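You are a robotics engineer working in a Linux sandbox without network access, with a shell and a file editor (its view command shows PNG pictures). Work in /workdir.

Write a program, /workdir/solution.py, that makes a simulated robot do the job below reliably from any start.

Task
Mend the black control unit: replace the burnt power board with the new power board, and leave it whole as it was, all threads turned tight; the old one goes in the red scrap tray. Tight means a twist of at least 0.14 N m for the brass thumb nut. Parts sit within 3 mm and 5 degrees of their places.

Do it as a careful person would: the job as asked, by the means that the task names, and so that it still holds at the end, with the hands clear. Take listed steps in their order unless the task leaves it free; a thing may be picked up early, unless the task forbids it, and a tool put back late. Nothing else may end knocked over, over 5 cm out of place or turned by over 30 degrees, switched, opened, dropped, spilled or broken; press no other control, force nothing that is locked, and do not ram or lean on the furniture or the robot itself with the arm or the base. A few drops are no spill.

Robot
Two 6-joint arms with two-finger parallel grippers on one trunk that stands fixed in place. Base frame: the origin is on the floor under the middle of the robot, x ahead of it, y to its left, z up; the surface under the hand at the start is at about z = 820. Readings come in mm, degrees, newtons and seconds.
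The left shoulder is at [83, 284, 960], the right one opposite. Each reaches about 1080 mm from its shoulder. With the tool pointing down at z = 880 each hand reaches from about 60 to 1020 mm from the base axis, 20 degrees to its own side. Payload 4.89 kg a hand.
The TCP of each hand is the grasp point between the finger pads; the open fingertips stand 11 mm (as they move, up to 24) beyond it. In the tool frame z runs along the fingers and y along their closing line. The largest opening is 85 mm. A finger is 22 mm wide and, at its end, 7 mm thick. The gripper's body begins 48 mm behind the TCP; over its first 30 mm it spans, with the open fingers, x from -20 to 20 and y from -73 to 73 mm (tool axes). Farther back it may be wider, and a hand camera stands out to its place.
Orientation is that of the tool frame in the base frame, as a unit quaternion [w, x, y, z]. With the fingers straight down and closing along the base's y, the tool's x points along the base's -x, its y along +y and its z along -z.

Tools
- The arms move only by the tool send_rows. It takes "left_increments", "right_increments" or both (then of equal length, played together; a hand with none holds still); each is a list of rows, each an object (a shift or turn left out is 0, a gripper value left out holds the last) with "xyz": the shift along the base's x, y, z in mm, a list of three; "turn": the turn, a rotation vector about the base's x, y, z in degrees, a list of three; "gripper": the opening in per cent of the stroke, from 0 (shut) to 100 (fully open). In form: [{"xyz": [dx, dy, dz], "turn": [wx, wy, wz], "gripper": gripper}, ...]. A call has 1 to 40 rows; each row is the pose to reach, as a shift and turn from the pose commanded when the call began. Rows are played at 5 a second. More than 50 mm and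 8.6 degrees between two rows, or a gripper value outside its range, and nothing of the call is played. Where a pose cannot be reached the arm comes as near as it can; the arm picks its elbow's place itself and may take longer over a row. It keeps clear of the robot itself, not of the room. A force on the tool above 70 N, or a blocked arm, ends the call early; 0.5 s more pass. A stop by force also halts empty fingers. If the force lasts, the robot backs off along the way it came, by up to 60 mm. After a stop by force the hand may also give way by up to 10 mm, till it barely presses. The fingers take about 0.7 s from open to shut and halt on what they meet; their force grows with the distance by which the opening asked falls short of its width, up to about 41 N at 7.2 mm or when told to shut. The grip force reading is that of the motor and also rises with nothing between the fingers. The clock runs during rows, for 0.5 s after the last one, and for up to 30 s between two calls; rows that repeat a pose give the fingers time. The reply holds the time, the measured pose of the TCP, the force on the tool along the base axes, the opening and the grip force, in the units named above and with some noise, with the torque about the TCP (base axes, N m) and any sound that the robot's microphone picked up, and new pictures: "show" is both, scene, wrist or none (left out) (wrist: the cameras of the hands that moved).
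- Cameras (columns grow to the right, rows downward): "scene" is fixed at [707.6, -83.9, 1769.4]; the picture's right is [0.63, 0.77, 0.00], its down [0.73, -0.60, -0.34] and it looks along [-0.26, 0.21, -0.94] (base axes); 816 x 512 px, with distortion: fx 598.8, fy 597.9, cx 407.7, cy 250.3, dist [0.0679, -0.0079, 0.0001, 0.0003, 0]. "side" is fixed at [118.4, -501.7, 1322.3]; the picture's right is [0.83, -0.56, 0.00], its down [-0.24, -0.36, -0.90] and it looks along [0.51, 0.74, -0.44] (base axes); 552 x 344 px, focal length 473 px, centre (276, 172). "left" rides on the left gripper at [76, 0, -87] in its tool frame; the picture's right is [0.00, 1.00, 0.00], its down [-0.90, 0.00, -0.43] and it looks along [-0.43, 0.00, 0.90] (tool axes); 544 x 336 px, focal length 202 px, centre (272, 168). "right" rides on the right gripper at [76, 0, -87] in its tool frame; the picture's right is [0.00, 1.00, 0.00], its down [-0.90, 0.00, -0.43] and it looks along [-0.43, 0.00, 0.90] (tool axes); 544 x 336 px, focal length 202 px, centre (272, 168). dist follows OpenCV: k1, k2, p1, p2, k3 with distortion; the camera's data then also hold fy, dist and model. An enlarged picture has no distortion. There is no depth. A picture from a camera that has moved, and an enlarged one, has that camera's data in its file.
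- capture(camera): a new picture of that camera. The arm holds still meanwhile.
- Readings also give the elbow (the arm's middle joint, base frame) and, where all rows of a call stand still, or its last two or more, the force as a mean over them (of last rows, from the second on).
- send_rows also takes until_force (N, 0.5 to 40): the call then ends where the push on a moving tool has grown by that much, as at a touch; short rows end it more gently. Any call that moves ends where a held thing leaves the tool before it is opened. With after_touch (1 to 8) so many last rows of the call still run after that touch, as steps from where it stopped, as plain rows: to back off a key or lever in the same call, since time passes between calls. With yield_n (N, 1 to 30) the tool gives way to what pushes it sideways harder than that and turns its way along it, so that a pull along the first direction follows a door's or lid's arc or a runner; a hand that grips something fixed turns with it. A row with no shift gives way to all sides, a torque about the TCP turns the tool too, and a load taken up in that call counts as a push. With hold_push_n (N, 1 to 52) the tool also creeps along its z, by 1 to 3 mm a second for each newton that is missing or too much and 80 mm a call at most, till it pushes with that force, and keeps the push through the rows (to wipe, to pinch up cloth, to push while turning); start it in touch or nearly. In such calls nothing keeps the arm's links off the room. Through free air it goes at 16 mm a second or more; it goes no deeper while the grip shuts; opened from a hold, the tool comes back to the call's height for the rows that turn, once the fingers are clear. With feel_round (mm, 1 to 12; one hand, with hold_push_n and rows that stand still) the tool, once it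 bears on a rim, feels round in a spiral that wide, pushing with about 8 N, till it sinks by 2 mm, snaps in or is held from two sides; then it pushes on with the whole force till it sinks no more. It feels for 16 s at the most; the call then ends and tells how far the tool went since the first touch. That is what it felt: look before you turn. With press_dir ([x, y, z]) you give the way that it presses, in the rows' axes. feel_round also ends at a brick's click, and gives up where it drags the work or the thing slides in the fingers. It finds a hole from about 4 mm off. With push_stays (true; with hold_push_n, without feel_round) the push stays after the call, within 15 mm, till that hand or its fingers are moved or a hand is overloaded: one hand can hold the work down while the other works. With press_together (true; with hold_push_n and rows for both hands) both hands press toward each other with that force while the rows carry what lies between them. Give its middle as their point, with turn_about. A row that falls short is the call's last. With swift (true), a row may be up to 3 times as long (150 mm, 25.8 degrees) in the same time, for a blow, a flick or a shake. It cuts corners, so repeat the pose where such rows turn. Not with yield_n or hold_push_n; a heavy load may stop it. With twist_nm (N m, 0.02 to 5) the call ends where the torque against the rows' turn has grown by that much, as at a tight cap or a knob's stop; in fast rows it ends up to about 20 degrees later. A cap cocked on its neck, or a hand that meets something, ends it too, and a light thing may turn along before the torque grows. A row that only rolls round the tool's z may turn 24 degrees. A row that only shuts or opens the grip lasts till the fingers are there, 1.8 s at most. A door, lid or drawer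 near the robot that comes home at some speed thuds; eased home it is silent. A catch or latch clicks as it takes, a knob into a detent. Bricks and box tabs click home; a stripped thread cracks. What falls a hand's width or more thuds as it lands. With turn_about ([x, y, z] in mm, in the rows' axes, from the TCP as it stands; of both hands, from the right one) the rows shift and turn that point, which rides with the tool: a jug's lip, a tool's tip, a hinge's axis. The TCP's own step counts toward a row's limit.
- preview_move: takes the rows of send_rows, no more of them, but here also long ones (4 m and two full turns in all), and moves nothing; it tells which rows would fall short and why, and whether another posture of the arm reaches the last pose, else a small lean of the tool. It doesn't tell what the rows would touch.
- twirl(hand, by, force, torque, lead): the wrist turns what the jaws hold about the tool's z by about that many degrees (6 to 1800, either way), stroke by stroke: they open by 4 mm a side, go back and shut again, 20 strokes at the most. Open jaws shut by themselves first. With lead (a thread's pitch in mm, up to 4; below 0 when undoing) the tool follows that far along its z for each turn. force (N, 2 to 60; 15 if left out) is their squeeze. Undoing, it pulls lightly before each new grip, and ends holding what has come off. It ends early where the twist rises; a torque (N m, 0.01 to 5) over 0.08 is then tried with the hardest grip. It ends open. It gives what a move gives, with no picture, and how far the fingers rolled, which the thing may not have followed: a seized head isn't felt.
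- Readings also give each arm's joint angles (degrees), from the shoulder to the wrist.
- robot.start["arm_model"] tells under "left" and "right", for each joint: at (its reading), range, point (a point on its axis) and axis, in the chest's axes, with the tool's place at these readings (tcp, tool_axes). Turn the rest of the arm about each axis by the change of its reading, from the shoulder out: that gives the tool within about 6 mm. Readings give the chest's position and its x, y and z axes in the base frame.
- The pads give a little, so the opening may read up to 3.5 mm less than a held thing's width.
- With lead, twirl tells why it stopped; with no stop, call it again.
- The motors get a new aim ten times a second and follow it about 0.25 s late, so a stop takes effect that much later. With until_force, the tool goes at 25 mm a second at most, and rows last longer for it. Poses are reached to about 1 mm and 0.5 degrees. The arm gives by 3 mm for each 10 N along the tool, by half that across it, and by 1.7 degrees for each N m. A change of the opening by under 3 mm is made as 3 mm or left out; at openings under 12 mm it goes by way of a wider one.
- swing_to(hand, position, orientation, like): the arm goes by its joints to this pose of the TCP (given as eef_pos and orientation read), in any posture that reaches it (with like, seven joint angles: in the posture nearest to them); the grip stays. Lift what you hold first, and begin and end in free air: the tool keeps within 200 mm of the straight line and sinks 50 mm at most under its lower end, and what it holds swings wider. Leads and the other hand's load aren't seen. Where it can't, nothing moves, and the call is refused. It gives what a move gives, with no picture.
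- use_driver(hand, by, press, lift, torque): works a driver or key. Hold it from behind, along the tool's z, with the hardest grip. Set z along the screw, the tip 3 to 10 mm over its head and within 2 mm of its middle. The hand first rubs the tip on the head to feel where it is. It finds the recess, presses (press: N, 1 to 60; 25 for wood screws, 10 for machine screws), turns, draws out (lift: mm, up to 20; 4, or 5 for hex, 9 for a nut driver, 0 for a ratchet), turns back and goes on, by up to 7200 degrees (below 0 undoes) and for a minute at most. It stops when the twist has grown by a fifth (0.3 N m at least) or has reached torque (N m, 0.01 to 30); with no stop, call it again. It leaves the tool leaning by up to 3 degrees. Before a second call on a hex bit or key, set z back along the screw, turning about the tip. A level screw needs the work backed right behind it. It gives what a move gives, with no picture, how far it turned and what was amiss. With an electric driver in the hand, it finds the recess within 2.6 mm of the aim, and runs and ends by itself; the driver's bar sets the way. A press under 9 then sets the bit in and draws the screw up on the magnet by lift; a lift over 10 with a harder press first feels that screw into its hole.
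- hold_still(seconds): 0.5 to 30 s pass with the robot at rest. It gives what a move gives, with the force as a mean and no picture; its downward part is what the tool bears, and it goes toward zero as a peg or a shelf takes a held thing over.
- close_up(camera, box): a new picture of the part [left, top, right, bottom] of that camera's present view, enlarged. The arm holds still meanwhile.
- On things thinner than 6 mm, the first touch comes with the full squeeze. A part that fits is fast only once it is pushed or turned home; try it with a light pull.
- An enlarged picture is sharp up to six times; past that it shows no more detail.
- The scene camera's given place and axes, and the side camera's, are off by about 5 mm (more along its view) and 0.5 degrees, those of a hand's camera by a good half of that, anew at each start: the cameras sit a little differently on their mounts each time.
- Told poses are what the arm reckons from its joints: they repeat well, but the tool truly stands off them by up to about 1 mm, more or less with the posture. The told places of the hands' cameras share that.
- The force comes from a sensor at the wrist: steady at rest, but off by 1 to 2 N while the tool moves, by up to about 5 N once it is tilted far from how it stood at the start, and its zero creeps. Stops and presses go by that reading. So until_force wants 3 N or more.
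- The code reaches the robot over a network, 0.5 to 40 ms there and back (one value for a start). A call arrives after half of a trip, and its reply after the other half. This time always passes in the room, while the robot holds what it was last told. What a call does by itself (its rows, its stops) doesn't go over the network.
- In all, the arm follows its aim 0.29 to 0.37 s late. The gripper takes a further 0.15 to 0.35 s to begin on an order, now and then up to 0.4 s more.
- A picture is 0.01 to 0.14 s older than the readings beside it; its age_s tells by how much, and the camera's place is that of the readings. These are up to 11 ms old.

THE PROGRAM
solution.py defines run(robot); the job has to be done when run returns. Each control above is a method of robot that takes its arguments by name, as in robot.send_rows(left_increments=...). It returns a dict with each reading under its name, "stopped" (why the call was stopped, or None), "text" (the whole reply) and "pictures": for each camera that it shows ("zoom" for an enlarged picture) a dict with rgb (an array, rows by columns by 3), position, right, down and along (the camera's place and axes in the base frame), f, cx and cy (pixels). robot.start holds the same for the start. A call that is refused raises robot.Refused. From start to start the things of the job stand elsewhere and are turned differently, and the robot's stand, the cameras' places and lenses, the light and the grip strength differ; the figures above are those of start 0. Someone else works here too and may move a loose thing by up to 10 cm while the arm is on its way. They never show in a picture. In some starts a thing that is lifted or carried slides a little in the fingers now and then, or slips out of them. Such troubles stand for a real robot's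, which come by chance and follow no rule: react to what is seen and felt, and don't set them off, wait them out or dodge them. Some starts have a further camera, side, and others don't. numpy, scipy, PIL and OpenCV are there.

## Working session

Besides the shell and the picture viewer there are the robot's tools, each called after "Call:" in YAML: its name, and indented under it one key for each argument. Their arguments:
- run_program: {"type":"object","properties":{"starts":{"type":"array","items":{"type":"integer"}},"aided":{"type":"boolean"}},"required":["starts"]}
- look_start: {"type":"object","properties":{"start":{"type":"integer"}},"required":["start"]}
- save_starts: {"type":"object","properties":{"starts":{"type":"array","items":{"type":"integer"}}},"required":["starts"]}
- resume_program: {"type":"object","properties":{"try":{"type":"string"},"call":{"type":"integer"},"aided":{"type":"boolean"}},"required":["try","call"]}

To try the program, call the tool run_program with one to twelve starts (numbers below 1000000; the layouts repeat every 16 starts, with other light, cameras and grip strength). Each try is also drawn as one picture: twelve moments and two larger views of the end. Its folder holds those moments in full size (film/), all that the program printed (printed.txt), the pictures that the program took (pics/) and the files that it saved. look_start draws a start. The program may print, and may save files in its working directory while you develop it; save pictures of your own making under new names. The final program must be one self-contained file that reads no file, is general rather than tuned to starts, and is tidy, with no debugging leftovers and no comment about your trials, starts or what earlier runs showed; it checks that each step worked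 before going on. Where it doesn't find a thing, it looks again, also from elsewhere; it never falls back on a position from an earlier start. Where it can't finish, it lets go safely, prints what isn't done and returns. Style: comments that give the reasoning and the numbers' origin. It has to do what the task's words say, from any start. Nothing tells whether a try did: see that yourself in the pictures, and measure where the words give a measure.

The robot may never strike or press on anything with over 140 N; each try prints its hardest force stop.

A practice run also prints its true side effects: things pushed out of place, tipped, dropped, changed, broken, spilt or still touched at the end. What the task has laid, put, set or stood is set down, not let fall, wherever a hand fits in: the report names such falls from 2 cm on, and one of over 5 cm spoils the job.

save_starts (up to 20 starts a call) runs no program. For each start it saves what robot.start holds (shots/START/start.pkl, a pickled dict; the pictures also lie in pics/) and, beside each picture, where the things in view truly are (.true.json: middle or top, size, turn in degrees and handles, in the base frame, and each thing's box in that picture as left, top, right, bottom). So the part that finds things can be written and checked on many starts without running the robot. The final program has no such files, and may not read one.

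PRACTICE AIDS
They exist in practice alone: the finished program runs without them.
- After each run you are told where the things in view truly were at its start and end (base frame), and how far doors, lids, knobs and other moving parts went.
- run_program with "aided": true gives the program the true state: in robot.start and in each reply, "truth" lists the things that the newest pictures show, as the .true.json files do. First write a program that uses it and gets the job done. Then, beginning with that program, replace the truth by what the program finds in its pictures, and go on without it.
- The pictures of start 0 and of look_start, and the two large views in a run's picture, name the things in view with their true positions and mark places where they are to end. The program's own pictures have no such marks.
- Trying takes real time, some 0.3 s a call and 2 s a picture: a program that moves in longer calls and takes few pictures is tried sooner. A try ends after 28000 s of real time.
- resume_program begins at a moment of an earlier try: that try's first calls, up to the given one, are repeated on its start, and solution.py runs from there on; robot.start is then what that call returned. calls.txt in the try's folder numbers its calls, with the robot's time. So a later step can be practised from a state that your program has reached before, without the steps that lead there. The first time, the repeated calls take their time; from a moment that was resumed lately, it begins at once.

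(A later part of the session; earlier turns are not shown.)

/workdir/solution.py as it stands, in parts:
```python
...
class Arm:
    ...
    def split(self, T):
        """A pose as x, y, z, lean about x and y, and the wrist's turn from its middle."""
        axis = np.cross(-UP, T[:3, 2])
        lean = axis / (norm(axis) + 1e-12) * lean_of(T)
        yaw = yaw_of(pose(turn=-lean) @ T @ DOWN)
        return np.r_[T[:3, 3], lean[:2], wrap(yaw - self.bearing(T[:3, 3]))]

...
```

View /workdir/dev/a.png

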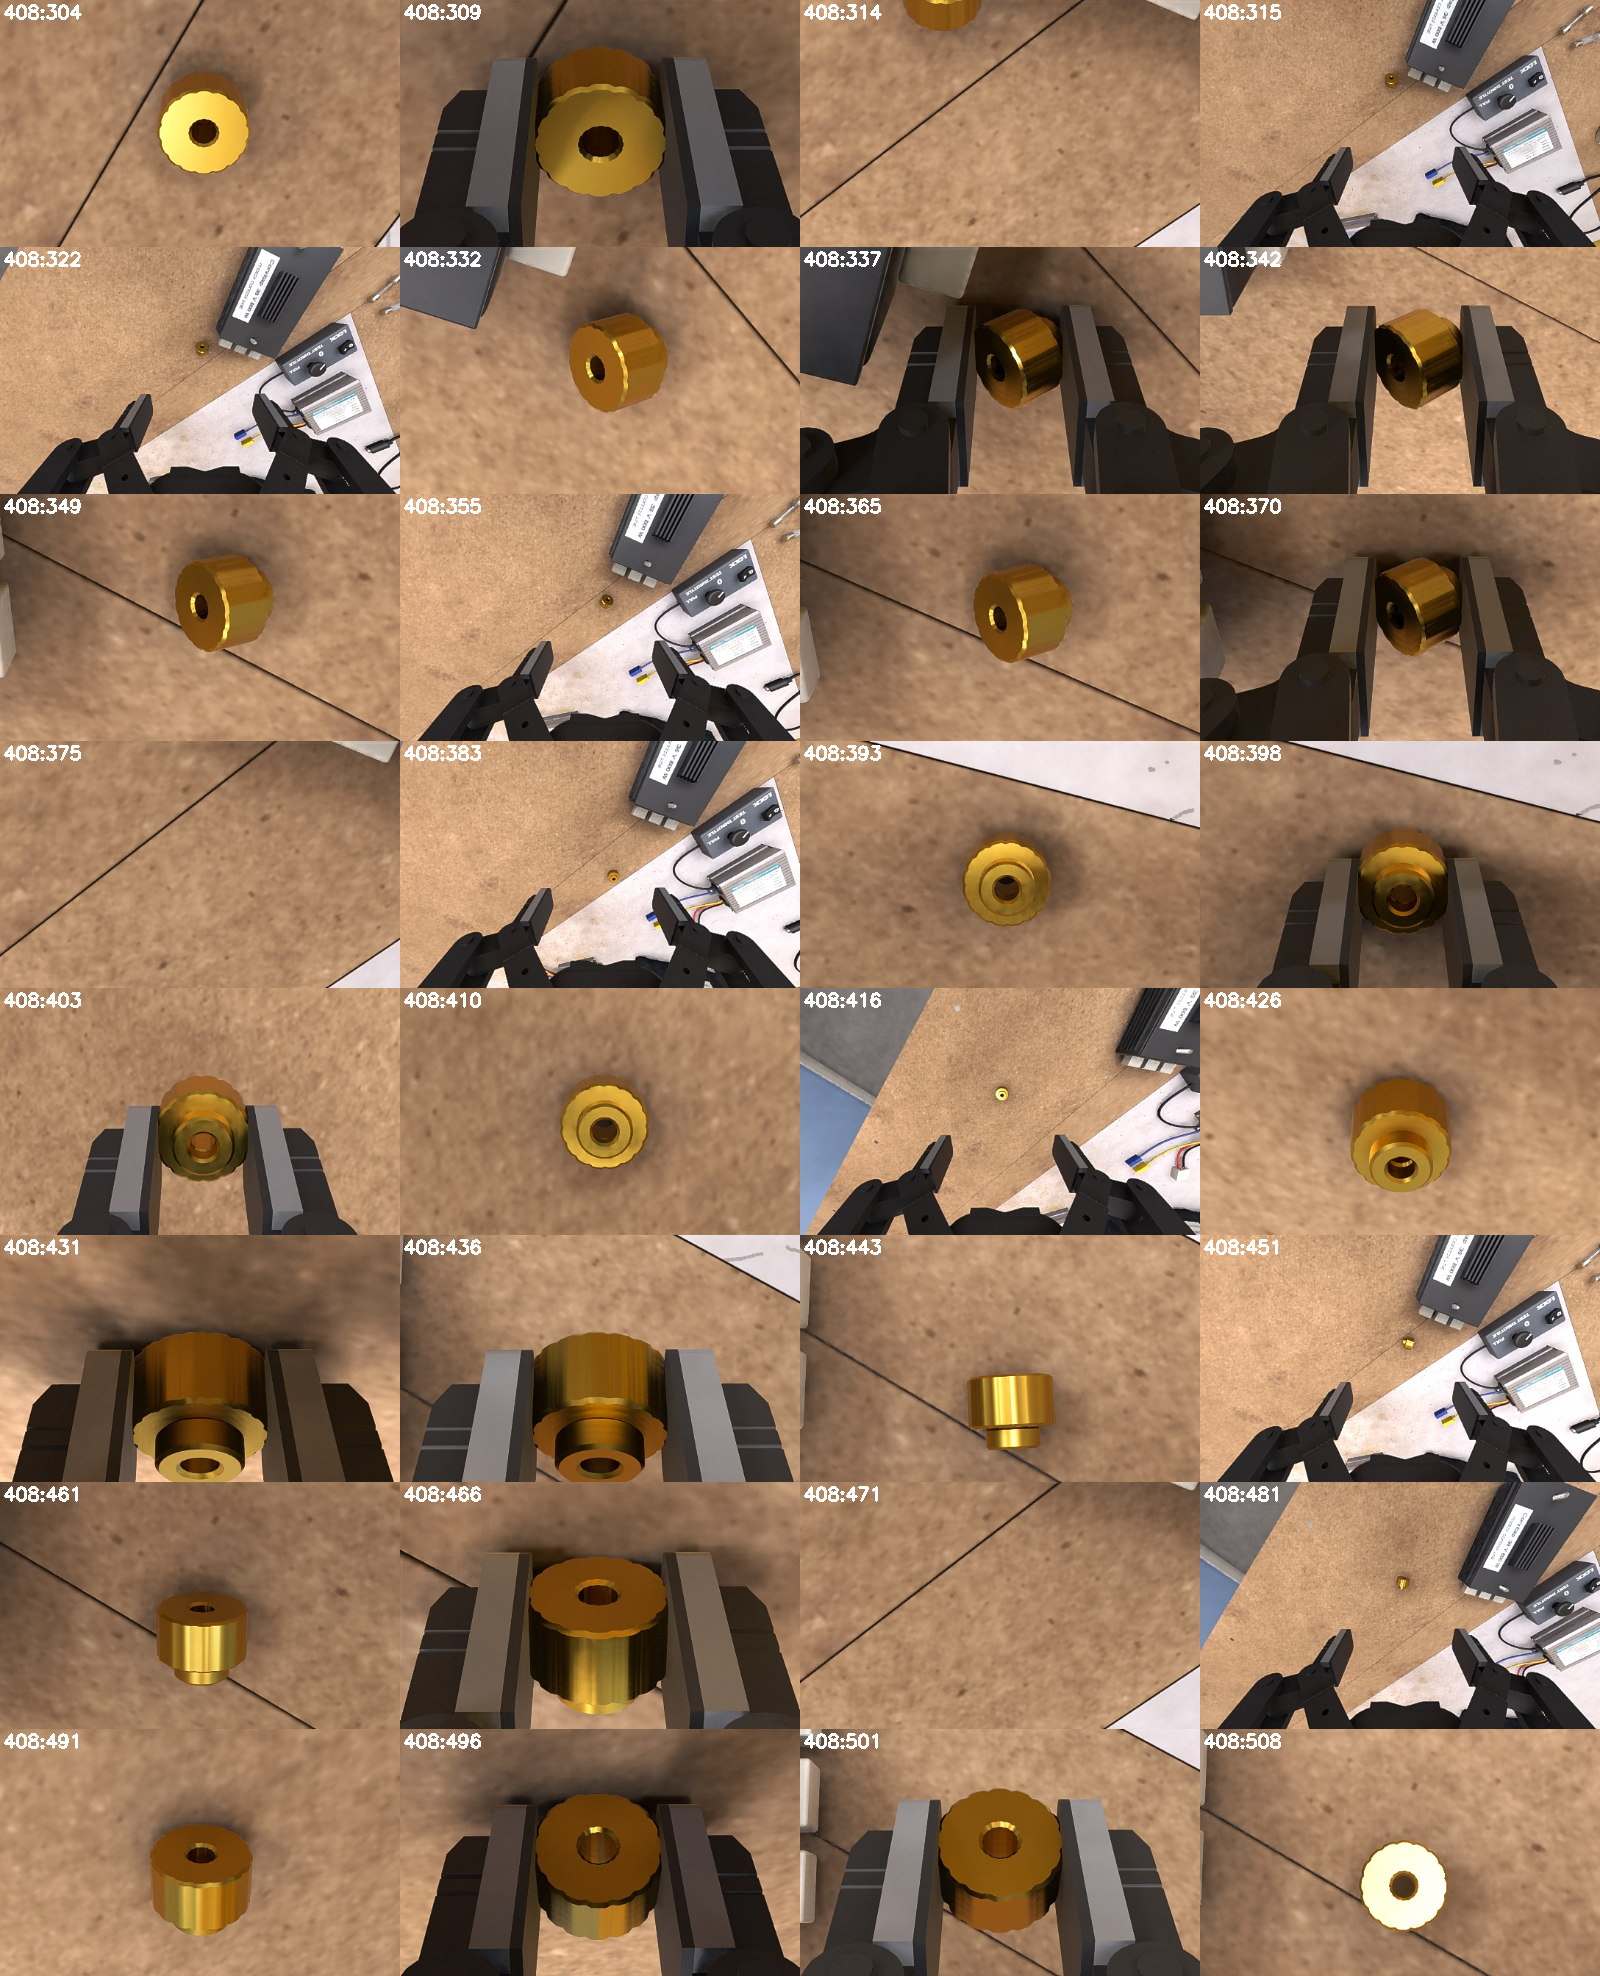

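Call:
run_program:
  starts: [412,413,414,415,416,417,418,419,420,421,422,423]

```text
start 412: the program ran to its end; ended at 1131 s after 550 calls; force stops 0; side effects: none; picture: runs/052_start412/film.png
truly, at the start (base frame, mm): control unit case middle [905.0, -175.0, 850.0], turned -63.0 degrees; new power board middle [960.0, -21.0, 831.0], turned 6.0 degrees; control unit lid middle [902.0, -169.0, 870.0], turned -63.0 degrees; brass thumb nut middle [878.0, -123.0, 875.0], turned -63.0 degrees; brass thumb nut middle [926.0, -215.0, 875.0], turned -63.0 degrees; ctl scrap top [897.0, 141.0, 824.0], turned 81.0 degrees
truly, at the end (base frame, mm): control unit case middle [904.0, -171.0, 850.0], turned -62.0 degrees; new power board middle [901.0, -164.0, 835.0], turned -62.0 degrees; control unit lid middle [901.0, -166.0, 870.0], turned -63.0 degrees; brass thumb nut middle [877.0, -119.0, 875.0], turned -118.0 degrees; brass thumb nut middle [925.0, -211.0, 875.0], turned 172.0 degrees; burnt power board middle [893.0, 140.0, 835.0], turned -117.0 degrees; ctl scrap top [897.0, 141.0, 824.0], turned 81.0 degrees
truly, parts that move: throttle knob turns from 0 (shut) to 230 (open) degrees: 0 at the start, 0 to 0 on the way, 0 at the end; power lock switch turns from -13 (shut) to 13 (open) degrees: -13 at the start, -13 to -13 on the way, -13 at the end
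Trying again: the logic board is not in the fingers.

start 413: the program ran to its end; ended at 877 s after 414 calls; force stops 0; side effects: none; picture: runs/052_start413/film.png
truly, at the start (base frame, mm): control unit case middle [745.0, 45.0, 850.0], turned -39.0 degrees; new power board middle [666.0, -29.0, 831.0], turned -20.0 degrees; control unit lid middle [740.0, 49.0, 870.0], turned -39.0 degrees; brass thumb nut middle [700.0, 82.0, 875.0], turned -39.0 degrees; brass thumb nut middle [781.0, 17.0, 875.0], turned -39.0 degrees; ctl scrap top [542.0, 112.0, 824.0], turned -15.0 degrees; steel parts dish middle [679.0, 255.0, 841.0], turned -45.0 degrees; soft paint brush middle [820.0, 325.0, 828.0], turned -37.0 degrees; red scrap tray middle [542.0, 112.0, 831.0], turned -15.0 degrees; wash bowl middle [859.0, 463.0, 854.0], turned -45.0 degrees; smoky glass fuse middle [841.0, 150.0, 825.0], turned -59.0 degrees; clear glass fuse middle [822.0, 117.0, 825.0], turned -33.0 degrees; lab beaker middle [969.0, 304.0, 867.0], turned -45.0 degrees
truly, at the end (base frame, mm): control unit case middle [749.0, 45.0, 850.0], turned -36.0 degrees; new power board middle [743.0, 50.0, 835.0], turned -36.0 degrees; control unit lid middle [744.0, 48.0, 870.0], turned -36.0 degrees; brass thumb nut middle [701.0, 79.0, 875.0], turned -45.0 degrees; brass thumb nut middle [786.0, 18.0, 875.0], turned -97.0 degrees; burnt power board middle [542.0, 110.0, 835.0], turned -33.0 degrees; ctl scrap top [542.0, 112.0, 824.0], turned -15.0 degrees
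truly, parts that move: power lock switch turns from -13 (shut) to 13 (open) degrees: -13 at the start, -13 to -13 on the way, -13 at the end; throttle knob turns from 0 (shut) to 230 (open) degrees: 0 at the start, 0 to 0 on the way, 0 at the end

start 414: the program ran to its end; ended at 795 s after 404 calls; force stops 0; side effects: none; picture: runs/052_start414/film.png
truly, at the start (base frame, mm): control unit case middle [611.0, -10.0, 850.0], turned -38.0 degrees; new power board middle [430.0, 48.0, 831.0], turned -139.0 degrees; control unit lid middle [606.0, -6.0, 870.0], turned -38.0 degrees; brass thumb nut middle [565.0, 26.0, 875.0], turned -38.0 degrees; brass thumb nut middle [647.0, -38.0, 875.0], turned -38.0 degrees; ctl scrap top [481.0, 165.0, 824.0], turned -45.0 degrees; red scrap tray middle [481.0, 165.0, 831.0], turned -45.0 degrees; steel parts dish middle [573.0, 290.0, 841.0], turned -45.0 degrees; clear glass fuse middle [716.0, 152.0, 825.0], turned -33.0 degrees; smoky glass fuse middle [735.0, 185.0, 825.0], turned -59.0 degrees; soft paint brush middle [714.0, 361.0, 828.0], turned -37.0 degrees; power lock switch middle [795.0, 114.0, 853.0], turned to -13.0 degrees (shut -13.0, open 13.0); throttle knob middle [829.0, 80.0, 860.0], turned to 0.0 degrees (shut 0.0, open 230.0); test throttle box middle [817.0, 88.0, 834.0], turned -45.0 degrees; lab beaker middle [863.0, 339.0, 867.0], turned -45.0 degrees
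truly, at the end (base frame, mm): control unit case middle [610.0, -10.0, 850.0], turned -39.0 degrees; new power board middle [605.0, -5.0, 835.0], turned -39.0 degrees; control unit lid middle [606.0, -6.0, 870.0], turned -39.0 degrees; brass thumb nut middle [565.0, 27.0, 875.0], turned -148.0 degrees; brass thumb nut middle [646.0, -38.0, 875.0], turned -103.0 degrees; burnt power board middle [481.0, 165.0, 835.0], turned -27.0 degrees; ctl scrap top [481.0, 165.0, 824.0], turned -45.0 degrees; steel parts dish middle [573.0, 290.0, 841.0], turned -45.0 degrees; red scrap tray middle [481.0, 165.0, 831.0], turned -45.0 degrees
truly, parts that move: power lock switch turns from -13 (shut) to 13 (open) degrees: -13 at the start, -13 to -13 on the way, -13 at the end; throttle knob turns from 0 (shut) to 230 (open) degrees: 0 at the start, 0 to 0 on the way, 0 at the end

start 415: the program ran to its end; ended at 867 s after 409 calls; force stops 0; side effects: none; picture: runs/052_start415/film.png
truly, at the start (base frame, mm): control unit case middle [705.0, -73.0, 850.0], turned 28.0 degrees; new power board middle [558.0, -24.0, 831.0], turned -88.0 degrees; control unit lid middle [699.0, -76.0, 870.0], turned 28.0 degrees; brass thumb nut middle [653.0, -100.0, 875.0], turned 28.0 degrees; brass thumb nut middle [745.0, -51.0, 875.0], turned 28.0 degrees; ctl scrap top [467.0, 74.0, 824.0], turned -150.0 degrees; steel parts dish middle [643.0, 219.0, 841.0], turned -45.0 degrees; red scrap tray middle [467.0, 74.0, 831.0], turned -150.0 degrees; soft paint brush middle [785.0, 290.0, 828.0], turned -37.0 degrees; clear glass fuse middle [787.0, 82.0, 825.0], turned -33.0 degrees; smoky glass fuse middle [805.0, 115.0, 825.0], turned -59.0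 degrees; wash bowl middle [824.0, 428.0, 854.0], turned -45.0 degrees; power lock switch middle [866.0, 44.0, 853.0], turned to -13.0 degrees (shut -13.0, open 13.0)
truly, at the end (base frame, mm): control unit case middle [707.0, -80.0, 850.0], turned 30.0 degrees; new power board middle [701.0, -83.0, 835.0], turned 30.0 degrees; control unit lid middle [701.0, -84.0, 870.0], turned 30.0 degrees; brass thumb nut middle [656.0, -109.0, 875.0], turned -69.0 degrees; brass thumb nut middle [746.0, -58.0, 875.0], turned -67.0 degrees; burnt power board middle [467.0, 73.0, 835.0], turned 47.0 degrees; ctl scrap top [467.0, 74.0, 824.0], turned -150.0 degrees
truly, parts that move: power lock switch turns from -13 (shut) to 13 (open) degrees: -13 at the start, -13 to -13 on the way, -13 at the end; throttle knob turns from 0 (shut) to 230 (open) degrees: 0 at the start, 0 to 0 on the way, 0 at the end
Trying again: the lid is not in the fingers.

start 416: the program ran to its end; ended at 827 s after 410 calls; force stops 0; side effects: none; picture: runs/052_start416/film.png
truly, at the start (base frame, mm): control unit case middle [671.0, 37.0, 850.0], turned -67.0 degrees; new power board middle [493.0, -34.0, 831.0], turned -34.0 degrees; control unit lid middle [668.0, 43.0, 870.0], turned -67.0 degrees; brass thumb nut middle [647.0, 90.0, 875.0], turned -67.0 degrees; brass thumb nut middle [689.0, -5.0, 875.0], turned -67.0 degrees; ctl scrap top [469.0, 194.0, 824.0], turned -47.0 degrees; steel parts dish middle [573.0, 290.0, 841.0], turned -45.0 degrees; red scrap tray middle [469.0, 194.0, 831.0], turned -47.0 degrees; soft paint brush middle [714.0, 361.0, 828.0], turned -37.0 degrees; wash bowl middle [753.0, 499.0, 854.0], turned -45.0 degrees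; smoky glass fuse middle [735.0, 185.0, 825.0], turned -59.0 degrees; clear glass fuse middle [716.0, 152.0, 825.0], turned -33.0 degrees; throttle knob middle [829.0, 80.0, 860.0], turned to 0.0 degrees (shut 0.0, open 230.0); power lock switch middle [795.0, 114.0, 853.0], turned to -13.0 degrees (shut -13.0, open 13.0); lab beaker middle [863.0, 339.0, 867.0], turned -45.0 degrees; test throttle box middle [817.0, 88.0, 834.0], turned -45.0 degrees
truly, at the end (base frame, mm): control unit case middle [671.0, 35.0, 850.0], turned -68.0 degrees; new power board middle [669.0, 41.0, 835.0], turned -68.0 degrees; control unit lid middle [669.0, 41.0, 870.0], turned -68.0 degrees; brass thumb nut middle [649.0, 89.0, 875.0], turned 4.0 degrees; brass thumb nut middle [689.0, -7.0, 875.0], turned -135.0 degrees; burnt power board middle [469.0, 194.0, 835.0], turned -47.0 degrees; ctl scrap top [469.0, 194.0, 824.0], turned -47.0 degrees; steel parts dish middle [573.0, 290.0, 841.0], turned -45.0 degrees; red scrap tray middle [469.0, 194.0, 831.0], turned -47.0 degrees
truly, parts that move: throttle knob turns from 0 (shut) to 230 (open) degrees: 0 at the start, 0 to 0 on the way, 0 at the end; power lock switch turns from -13 (shut) to 13 (open) degrees: -13 at the start, -13 to -13 on the way, -13 at the end

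start 417: the program ran to its end; ended at 842 s after 397 calls; force stops 0; side effects: none; picture: runs/052_start417/film.png
truly, at the start (base frame, mm): control unit case middle [650.0, -72.0, 850.0], turned -35.0 degrees; new power board middle [447.0, -32.0, 831.0], turned 91.0 degrees; control unit lid middle [645.0, -69.0, 870.0], turned -35.0 degrees; brass thumb nut middle [602.0, -39.0, 875.0], turned -35.0 degrees; brass thumb nut middle [687.0, -98.0, 875.0], turned -35.0 degrees; ctl scrap top [467.0, 134.0, 824.0], turned -45.0 degrees; steel parts dish middle [573.0, 219.0, 841.0], turned -45.0 degrees; red scrap tray middle [467.0, 134.0, 831.0], turned -45.0 degrees; soft paint brush middle [714.0, 290.0, 828.0], turned -37.0 degrees; smoky glass fuse middle [735.0, 115.0, 825.0], turned -59.0 degrees; clear glass fuse middle [716.0, 82.0, 825.0], turned -33.0 degrees; wash bowl middle [753.0, 428.0, 854.0], turned -45.0 degrees; throttle knob middle [829.0, 9.0, 860.0], turned to 0.0 degrees (shut 0.0, open 230.0)
truly, at the end (base frame, mm): control unit case middle [655.0, -72.0, 850.0], turned -37.0 degrees; new power board middle [650.0, -68.0, 835.0], turned -38.0 degrees; control unit lid middle [650.0, -69.0, 870.0], turned -37.0 degrees; brass thumb nut middle [608.0, -36.0, 875.0], turned 1.0 degrees; brass thumb nut middle [691.0, -99.0, 875.0], turned -94.0 degrees; burnt power board middle [466.0, 134.0, 835.0], turned -27.0 degrees; ctl scrap top [467.0, 134.0, 824.0], turned -45.0 degrees; steel parts dish middle [573.0, 219.0, 841.0], turned -45.0 degrees
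truly, parts that move: throttle knob turns from 0 (shut) to 230 (open) degrees: 0 at the start, 0 to 0 on the way, 0 at the end; power lock switch turns from -13 (shut) to 13 (open) degrees: -13 at the start, -13 to -13 on the way, -13 at the end

start 418: the program ran to its end; ended at 948 s after 480 calls; force stops 0; side effects: none; picture: runs/052_start418/film.png
truly, at the start (base frame, mm): control unit case middle [562.0, -63.0, 850.0], turned 23.0 degrees; new power board middle [420.0, -5.0, 831.0], turned -144.0 degrees; control unit lid middle [556.0, -65.0, 870.0], turned 23.0 degrees; brass thumb nut middle [509.0, -86.0, 875.0], turned 23.0 degrees; brass thumb nut middle [604.0, -45.0, 875.0], turned 23.0 degrees; ctl scrap top [502.0, 99.0, 824.0], turned -45.0 degrees; steel parts dish middle [608.0, 184.0, 841.0], turned -45.0 degrees; red scrap tray middle [502.0, 99.0, 831.0], turned -45.0 degrees; soft paint brush middle [750.0, 255.0, 828.0], turned -37.0 degrees; smoky glass fuse middle [770.0, 79.0, 825.0], turned -59.0 degrees; clear glass fuse middle [751.0, 46.0, 825.0], turned -33.0 degrees
truly, at the end (base frame, mm): control unit case middle [566.0, -67.0, 850.0], turned 23.0 degrees; new power board middle [559.0, -70.0, 835.0], turned 24.0 degrees; control unit lid middle [560.0, -70.0, 870.0], turned 23.0 degrees; brass thumb nut middle [512.0, -90.0, 875.0], turned -165.0 degrees; brass thumb nut middle [608.0, -49.0, 875.0], turned -89.0 degrees; burnt power board middle [500.0, 98.0, 835.0], turned -27.0 degrees; ctl scrap top [502.0, 99.0, 824.0], turned -45.0 degrees
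truly, parts that move: power lock switch turns from -13 (shut) to 13 (open) degrees: -13 at the start, -13 to -13 on the way, -13 at the end; throttle knob turns from 0 (shut) to 230 (open) degrees: 0 at the start, 0 to 0 on the way, 0 at the end
Trying again: the second thumb nut is not in the fingers.

start 419: the program ran to its end; ended at 961 s after 450 calls; force stops 0; side effects: none; picture: runs/052_start419/film.png
truly, at the start (base frame, mm): control unit case middle [833.0, -84.0, 850.0], turned -65.0 degrees; new power board middle [786.0, 139.0, 831.0], turned -116.0 degrees; control unit lid middle [830.0, -78.0, 870.0], turned -65.0 degrees; brass thumb nut middle [808.0, -31.0, 875.0], turned -65.0 degrees; brass thumb nut middle [852.0, -125.0, 875.0], turned -65.0 degrees; ctl scrap top [900.0, 89.0, 824.0], turned -92.0 degrees
truly, at the end (base frame, mm): control unit case middle [834.0, -85.0, 850.0], turned -65.0 degrees; new power board middle [831.0, -78.0, 835.0], turned -65.0 degrees; control unit lid middle [831.0, -80.0, 870.0], turned -66.0 degrees; brass thumb nut middle [809.0, -32.0, 875.0], turned -88.0 degrees; brass thumb nut middle [852.0, -127.0, 875.0], turned -77.0 degrees; burnt power board middle [901.0, 89.0, 835.0], turned -75.0 degrees; ctl scrap top [900.0, 89.0, 824.0], turned -92.0 degrees
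truly, parts that move: power lock switch turns from -13 (shut) to 13 (open) degrees: -13 at the start, -13 to -13 on the way, -13 at the end; throttle knob turns from 0 (shut) to 230 (open) degrees: 0 at the start, 0 to 0 on the way, 0 at the end

start 420: the program ran to its end; ended at 820 s after 413 calls; force stops 0; side effects: none; picture: runs/052_start420/film.png
truly, at the start (base frame, mm): control unit case middle [595.0, -73.0, 850.0], turned -20.0 degrees; new power board middle [421.0, 6.0, 831.0], turned -145.0 degrees; control unit lid middle [589.0, -71.0, 870.0], turned -20.0 degrees; brass thumb nut middle [540.0, -54.0, 875.0], turned -20.0 degrees; brass thumb nut middle [638.0, -89.0, 875.0], turned -20.0 degrees; ctl scrap top [502.0, 99.0, 824.0], turned -45.0 degrees; steel parts dish middle [608.0, 184.0, 841.0], turned -45.0 degrees; red scrap tray middle [502.0, 99.0, 831.0], turned -45.0 degrees; soft paint brush middle [750.0, 255.0, 828.0], turned -37.0 degrees; clear glass fuse middle [751.0, 46.0, 825.0], turned -33.0 degrees; smoky glass fuse middle [770.0, 79.0, 825.0], turned -59.0 degrees
truly, at the end (base frame, mm): control unit case middle [597.0, -75.0, 850.0], turned -20.0 degrees; new power board middle [591.0, -73.0, 835.0], turned -19.0 degrees; control unit lid middle [591.0, -72.0, 870.0], turned -20.0 degrees; brass thumb nut middle [542.0, -55.0, 875.0], turned -129.0 degrees; brass thumb nut middle [640.0, -90.0, 875.0], turned -92.0 degrees; burnt power board middle [502.0, 99.0, 835.0], turned -28.0 degrees; ctl scrap top [502.0, 99.0, 824.0], turned -45.0 degrees
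truly, parts that move: power lock switch turns from -13 (shut) to 13 (open) degrees: -13 at the start, -13 to -13 on the way, -13 at the end; throttle knob turns from 0 (shut) to 230 (open) degrees: 0 at the start, 0 to 0 on the way, 0 at the end

start 421: the program ran to its end; ended at 821 s after 425 calls; force stops 0; side effects: none; picture: runs/052_start421/film.png
truly, at the start (base frame, mm): control unit case middle [579.0, -96.0, 850.0], turned -7.0 degrees; new power board middle [703.0, -21.0, 831.0], turned -77.0 degrees; control unit lid middle [572.0, -95.0, 870.0], turned -7.0 degrees; brass thumb nut middle [521.0, -89.0, 875.0], turned -7.0 degrees; brass thumb nut middle [624.0, -101.0, 875.0], turned -7.0 degrees; ctl scrap top [413.0, 5.0, 824.0], turned -45.0 degrees; red scrap tray middle [413.0, 5.0, 831.0], turned -45.0 degrees; steel parts dish middle [608.0, 184.0, 841.0], turned -45.0 degrees; clear glass fuse middle [751.0, 47.0, 825.0], turned -33.0 degrees
truly, at the end (base frame, mm): control unit case middle [577.0, -100.0, 850.0], turned -8.0 degrees; new power board middle [570.0, -98.0, 835.0], turned -9.0 degrees; control unit lid middle [571.0, -99.0, 870.0], turned -8.0 degrees; brass thumb nut middle [519.0, -91.0, 875.0], turned -160.0 degrees; brass thumb nut middle [622.0, -106.0, 875.0], turned -115.0 degrees; burnt power board middle [412.0, 5.0, 835.0], turned -27.0 degrees; ctl scrap top [413.0, 5.0, 824.0], turned -45.0 degrees
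truly, parts that move: power lock switch turns from -13 (shut) to 13 (open) degrees: -13 at the start, -13 to -13 on the way, -13 at the end; throttle knob turns from 0 (shut) to 230 (open) degrees: 0 at the start, 0 to 0 on the way, 0 at the end

start 422: the program ran to its end; ended at 921 s after 440 calls; force stops 0; side effects: none; picture: runs/052_start422/film.png
truly, at the start (base frame, mm): control unit case middle [667.0, -107.0, 850.0], turned -59.0 degrees; new power board middle [437.0, -26.0, 831.0], turned 98.0 degrees; control unit lid middle [664.0, -102.0, 870.0], turned -59.0 degrees; brass thumb nut middle [637.0, -57.0, 875.0], turned -59.0 degrees; brass thumb nut middle [690.0, -146.0, 875.0], turned -59.0 degrees; ctl scrap top [509.0, 77.0, 824.0], turned -52.0 degrees; steel parts dish middle [608.0, 184.0, 841.0], turned -45.0 degrees; red scrap tray middle [509.0, 77.0, 831.0], turned -52.0 degrees; soft paint brush middle [749.0, 255.0, 828.0], turned -37.0 degrees; clear glass fuse middle [751.0, 47.0, 825.0], turned -33.0 degrees; smoky glass fuse middle [770.0, 79.0, 825.0], turned -59.0 degrees; wash bowl middle [788.0, 393.0, 854.0], turned -45.0 degrees; power lock switch middle [830.0, 9.0, 853.0], turned to -13.0 degrees (shut -13.0, open 13.0)
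truly, at the end (base frame, mm): control unit case middle [663.0, -106.0, 850.0], turned -60.0 degrees; new power board middle [660.0, -102.0, 835.0], turned -61.0 degrees; control unit lid middle [660.0, -100.0, 870.0], turned -61.0 degrees; brass thumb nut middle [634.0, -56.0, 875.0], turned -51.0 degrees; brass thumb nut middle [685.0, -146.0, 875.0], turned -139.0 degrees; burnt power board middle [508.0, 76.0, 835.0], turned -34.0 degrees; ctl scrap top [509.0, 77.0, 824.0], turned -52.0 degrees
truly, parts that move: power lock switch turns from -13 (shut) to 13 (open) degrees: -13 at the start, -13 to -13 on the way, -13 at the end; throttle knob turns from 0 (shut) to 230 (open) degrees: 0 at the start, 0 to 0 on the way, 0 at the end

start 423: the program ran to its end; ended at 798 s after 408 calls; force stops 0; side effects: none; picture: runs/052_start423/film.png
truly, at the start (base frame, mm): control unit case middle [694.0, -164.0, 850.0], turned -108.0 degrees; new power board middle [598.0, -33.0, 831.0], turned -126.0 degrees; control unit lid middle [696.0, -158.0, 870.0], turned -108.0 degrees; brass thumb nut middle [711.0, -108.0, 875.0], turned -108.0 degrees; brass thumb nut middle [680.0, -207.0, 875.0], turned -108.0 degrees; ctl scrap top [482.0, 52.0, 824.0], turned -54.0 degrees; red scrap tray middle [482.0, 52.0, 831.0], turned -54.0 degrees; steel parts dish middle [608.0, 184.0, 841.0], turned -45.0 degrees; clear glass fuse middle [751.0, 46.0, 825.0], turned -33.0 degrees; smoky glass fuse middle [770.0, 79.0, 825.0], turned -59.0 degrees; power lock switch middle [830.0, 8.0, 853.0], turned to -13.0 degrees (shut -13.0, open 13.0); soft paint brush middle [750.0, 255.0, 828.0], turned -37.0 degrees; throttle knob middle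 [865.0, -26.0, 860.0], turned to 0.0 degrees (shut 0.0, open 230.0); test throttle box middle [852.0, -18.0, 834.0], turned -45.0 degrees; lab beaker middle [898.0, 233.0, 867.0], turned -45.0 degrees
truly, at the end (base frame, mm): control unit case middle [691.0, -163.0, 850.0], turned -109.0 degrees; new power board middle [694.0, -157.0, 835.0], turned -109.0 degrees; control unit lid middle [694.0, -157.0, 870.0], turned -108.0 degrees; brass thumb nut middle [710.0, -107.0, 875.0], turned 142.0 degrees; brass thumb nut middle [677.0, -206.0, 875.0], turned 133.0 degrees; burnt power board middle [482.0, 51.0, 835.0], turned -72.0 degrees; ctl scrap top [482.0, 52.0, 824.0], turned -54.0 degrees
truly, parts that move: power lock switch turns from -13 (shut) to 13 (open) degrees: -13 at the start, -13 to -13 on the way, -13 at the end; throttle knob turns from 0 (shut) to 230 (open) degrees: 0 at the start, 0 to 0 on the way, 0 at the end
```

```bash
cd /workdir; cmp solution.py runs/052_start423/solution.py && cmp solution.py runs/050_start400/solution.py && echo same; cat runs/05[02]_start*/printed.txt | sed 's/first\|second//' | sort | uniq -c; grep -l "not in the fingers" runs/05[02]_start*/printed.txt | wc -l; ls runs/052_start412/film; python - <<'E'
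import cv2, glob, numpy as np
ims=[]
for d in sorted(glob.glob('runs/05[02]_start*')):
    f=sorted(glob.glob(d+'/film/*.png'))
    f=[x for x in f if 'end' not in x.split('/')[-1]] or f
    im=cv2.imread(f[-1]); h,w=im.shape[:2]
    im=cv2.resize(im[int(h*.3):, int(w*.2):int(w*.85)],(400,270),interpolation=cv2.INTER_AREA)
    cv2.putText(im,d[-3:],(4,20),0,.7,(255,255,255),2); ims.append(im)
cv2.imwrite('dev/a.png',np.vstack([np.hstack(ims[i:i+4]) for i in range(0,24,4)]))
E
```

```text
same
      1 Trying again: the  thumb nut does not come free.
     11 Trying again: the  thumb nut is not in the fingers.
      1 Trying again: the lid is not in the fingers.
      1 Trying again: the logic board is not in the fingers.
      2 Trying again: the new power board is not in the fingers.
9
00_0s.png
01_36s.png
02_72s.png
03_115s.png
04_165s.png
05_241s.png
06_389s.png
07_536s.png
08_712s.png
09_858s.png
10_1005s.png
11_1131s.png
```

View /workdir/dev/a.png

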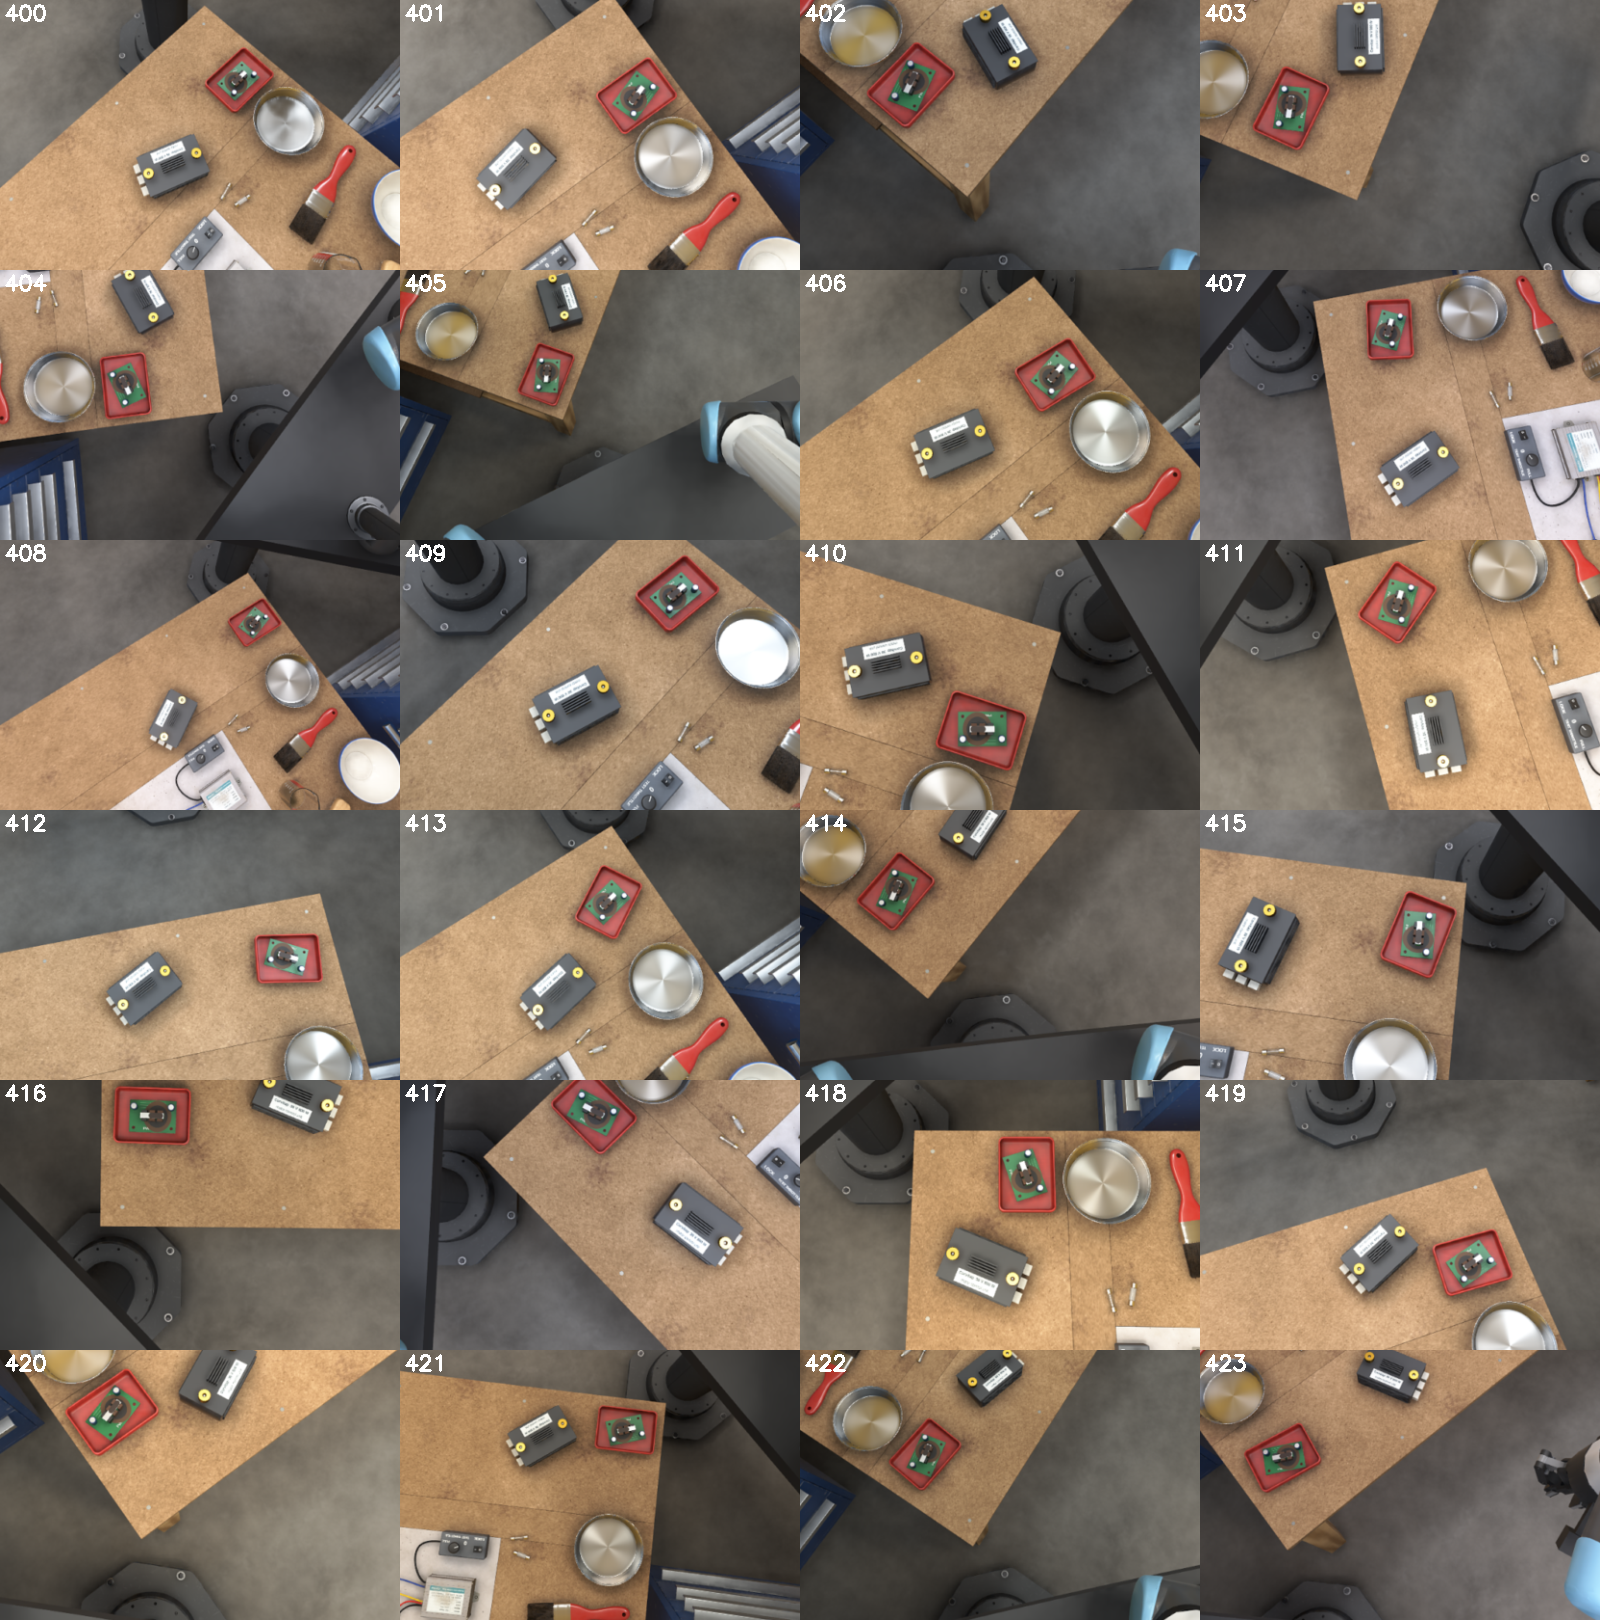

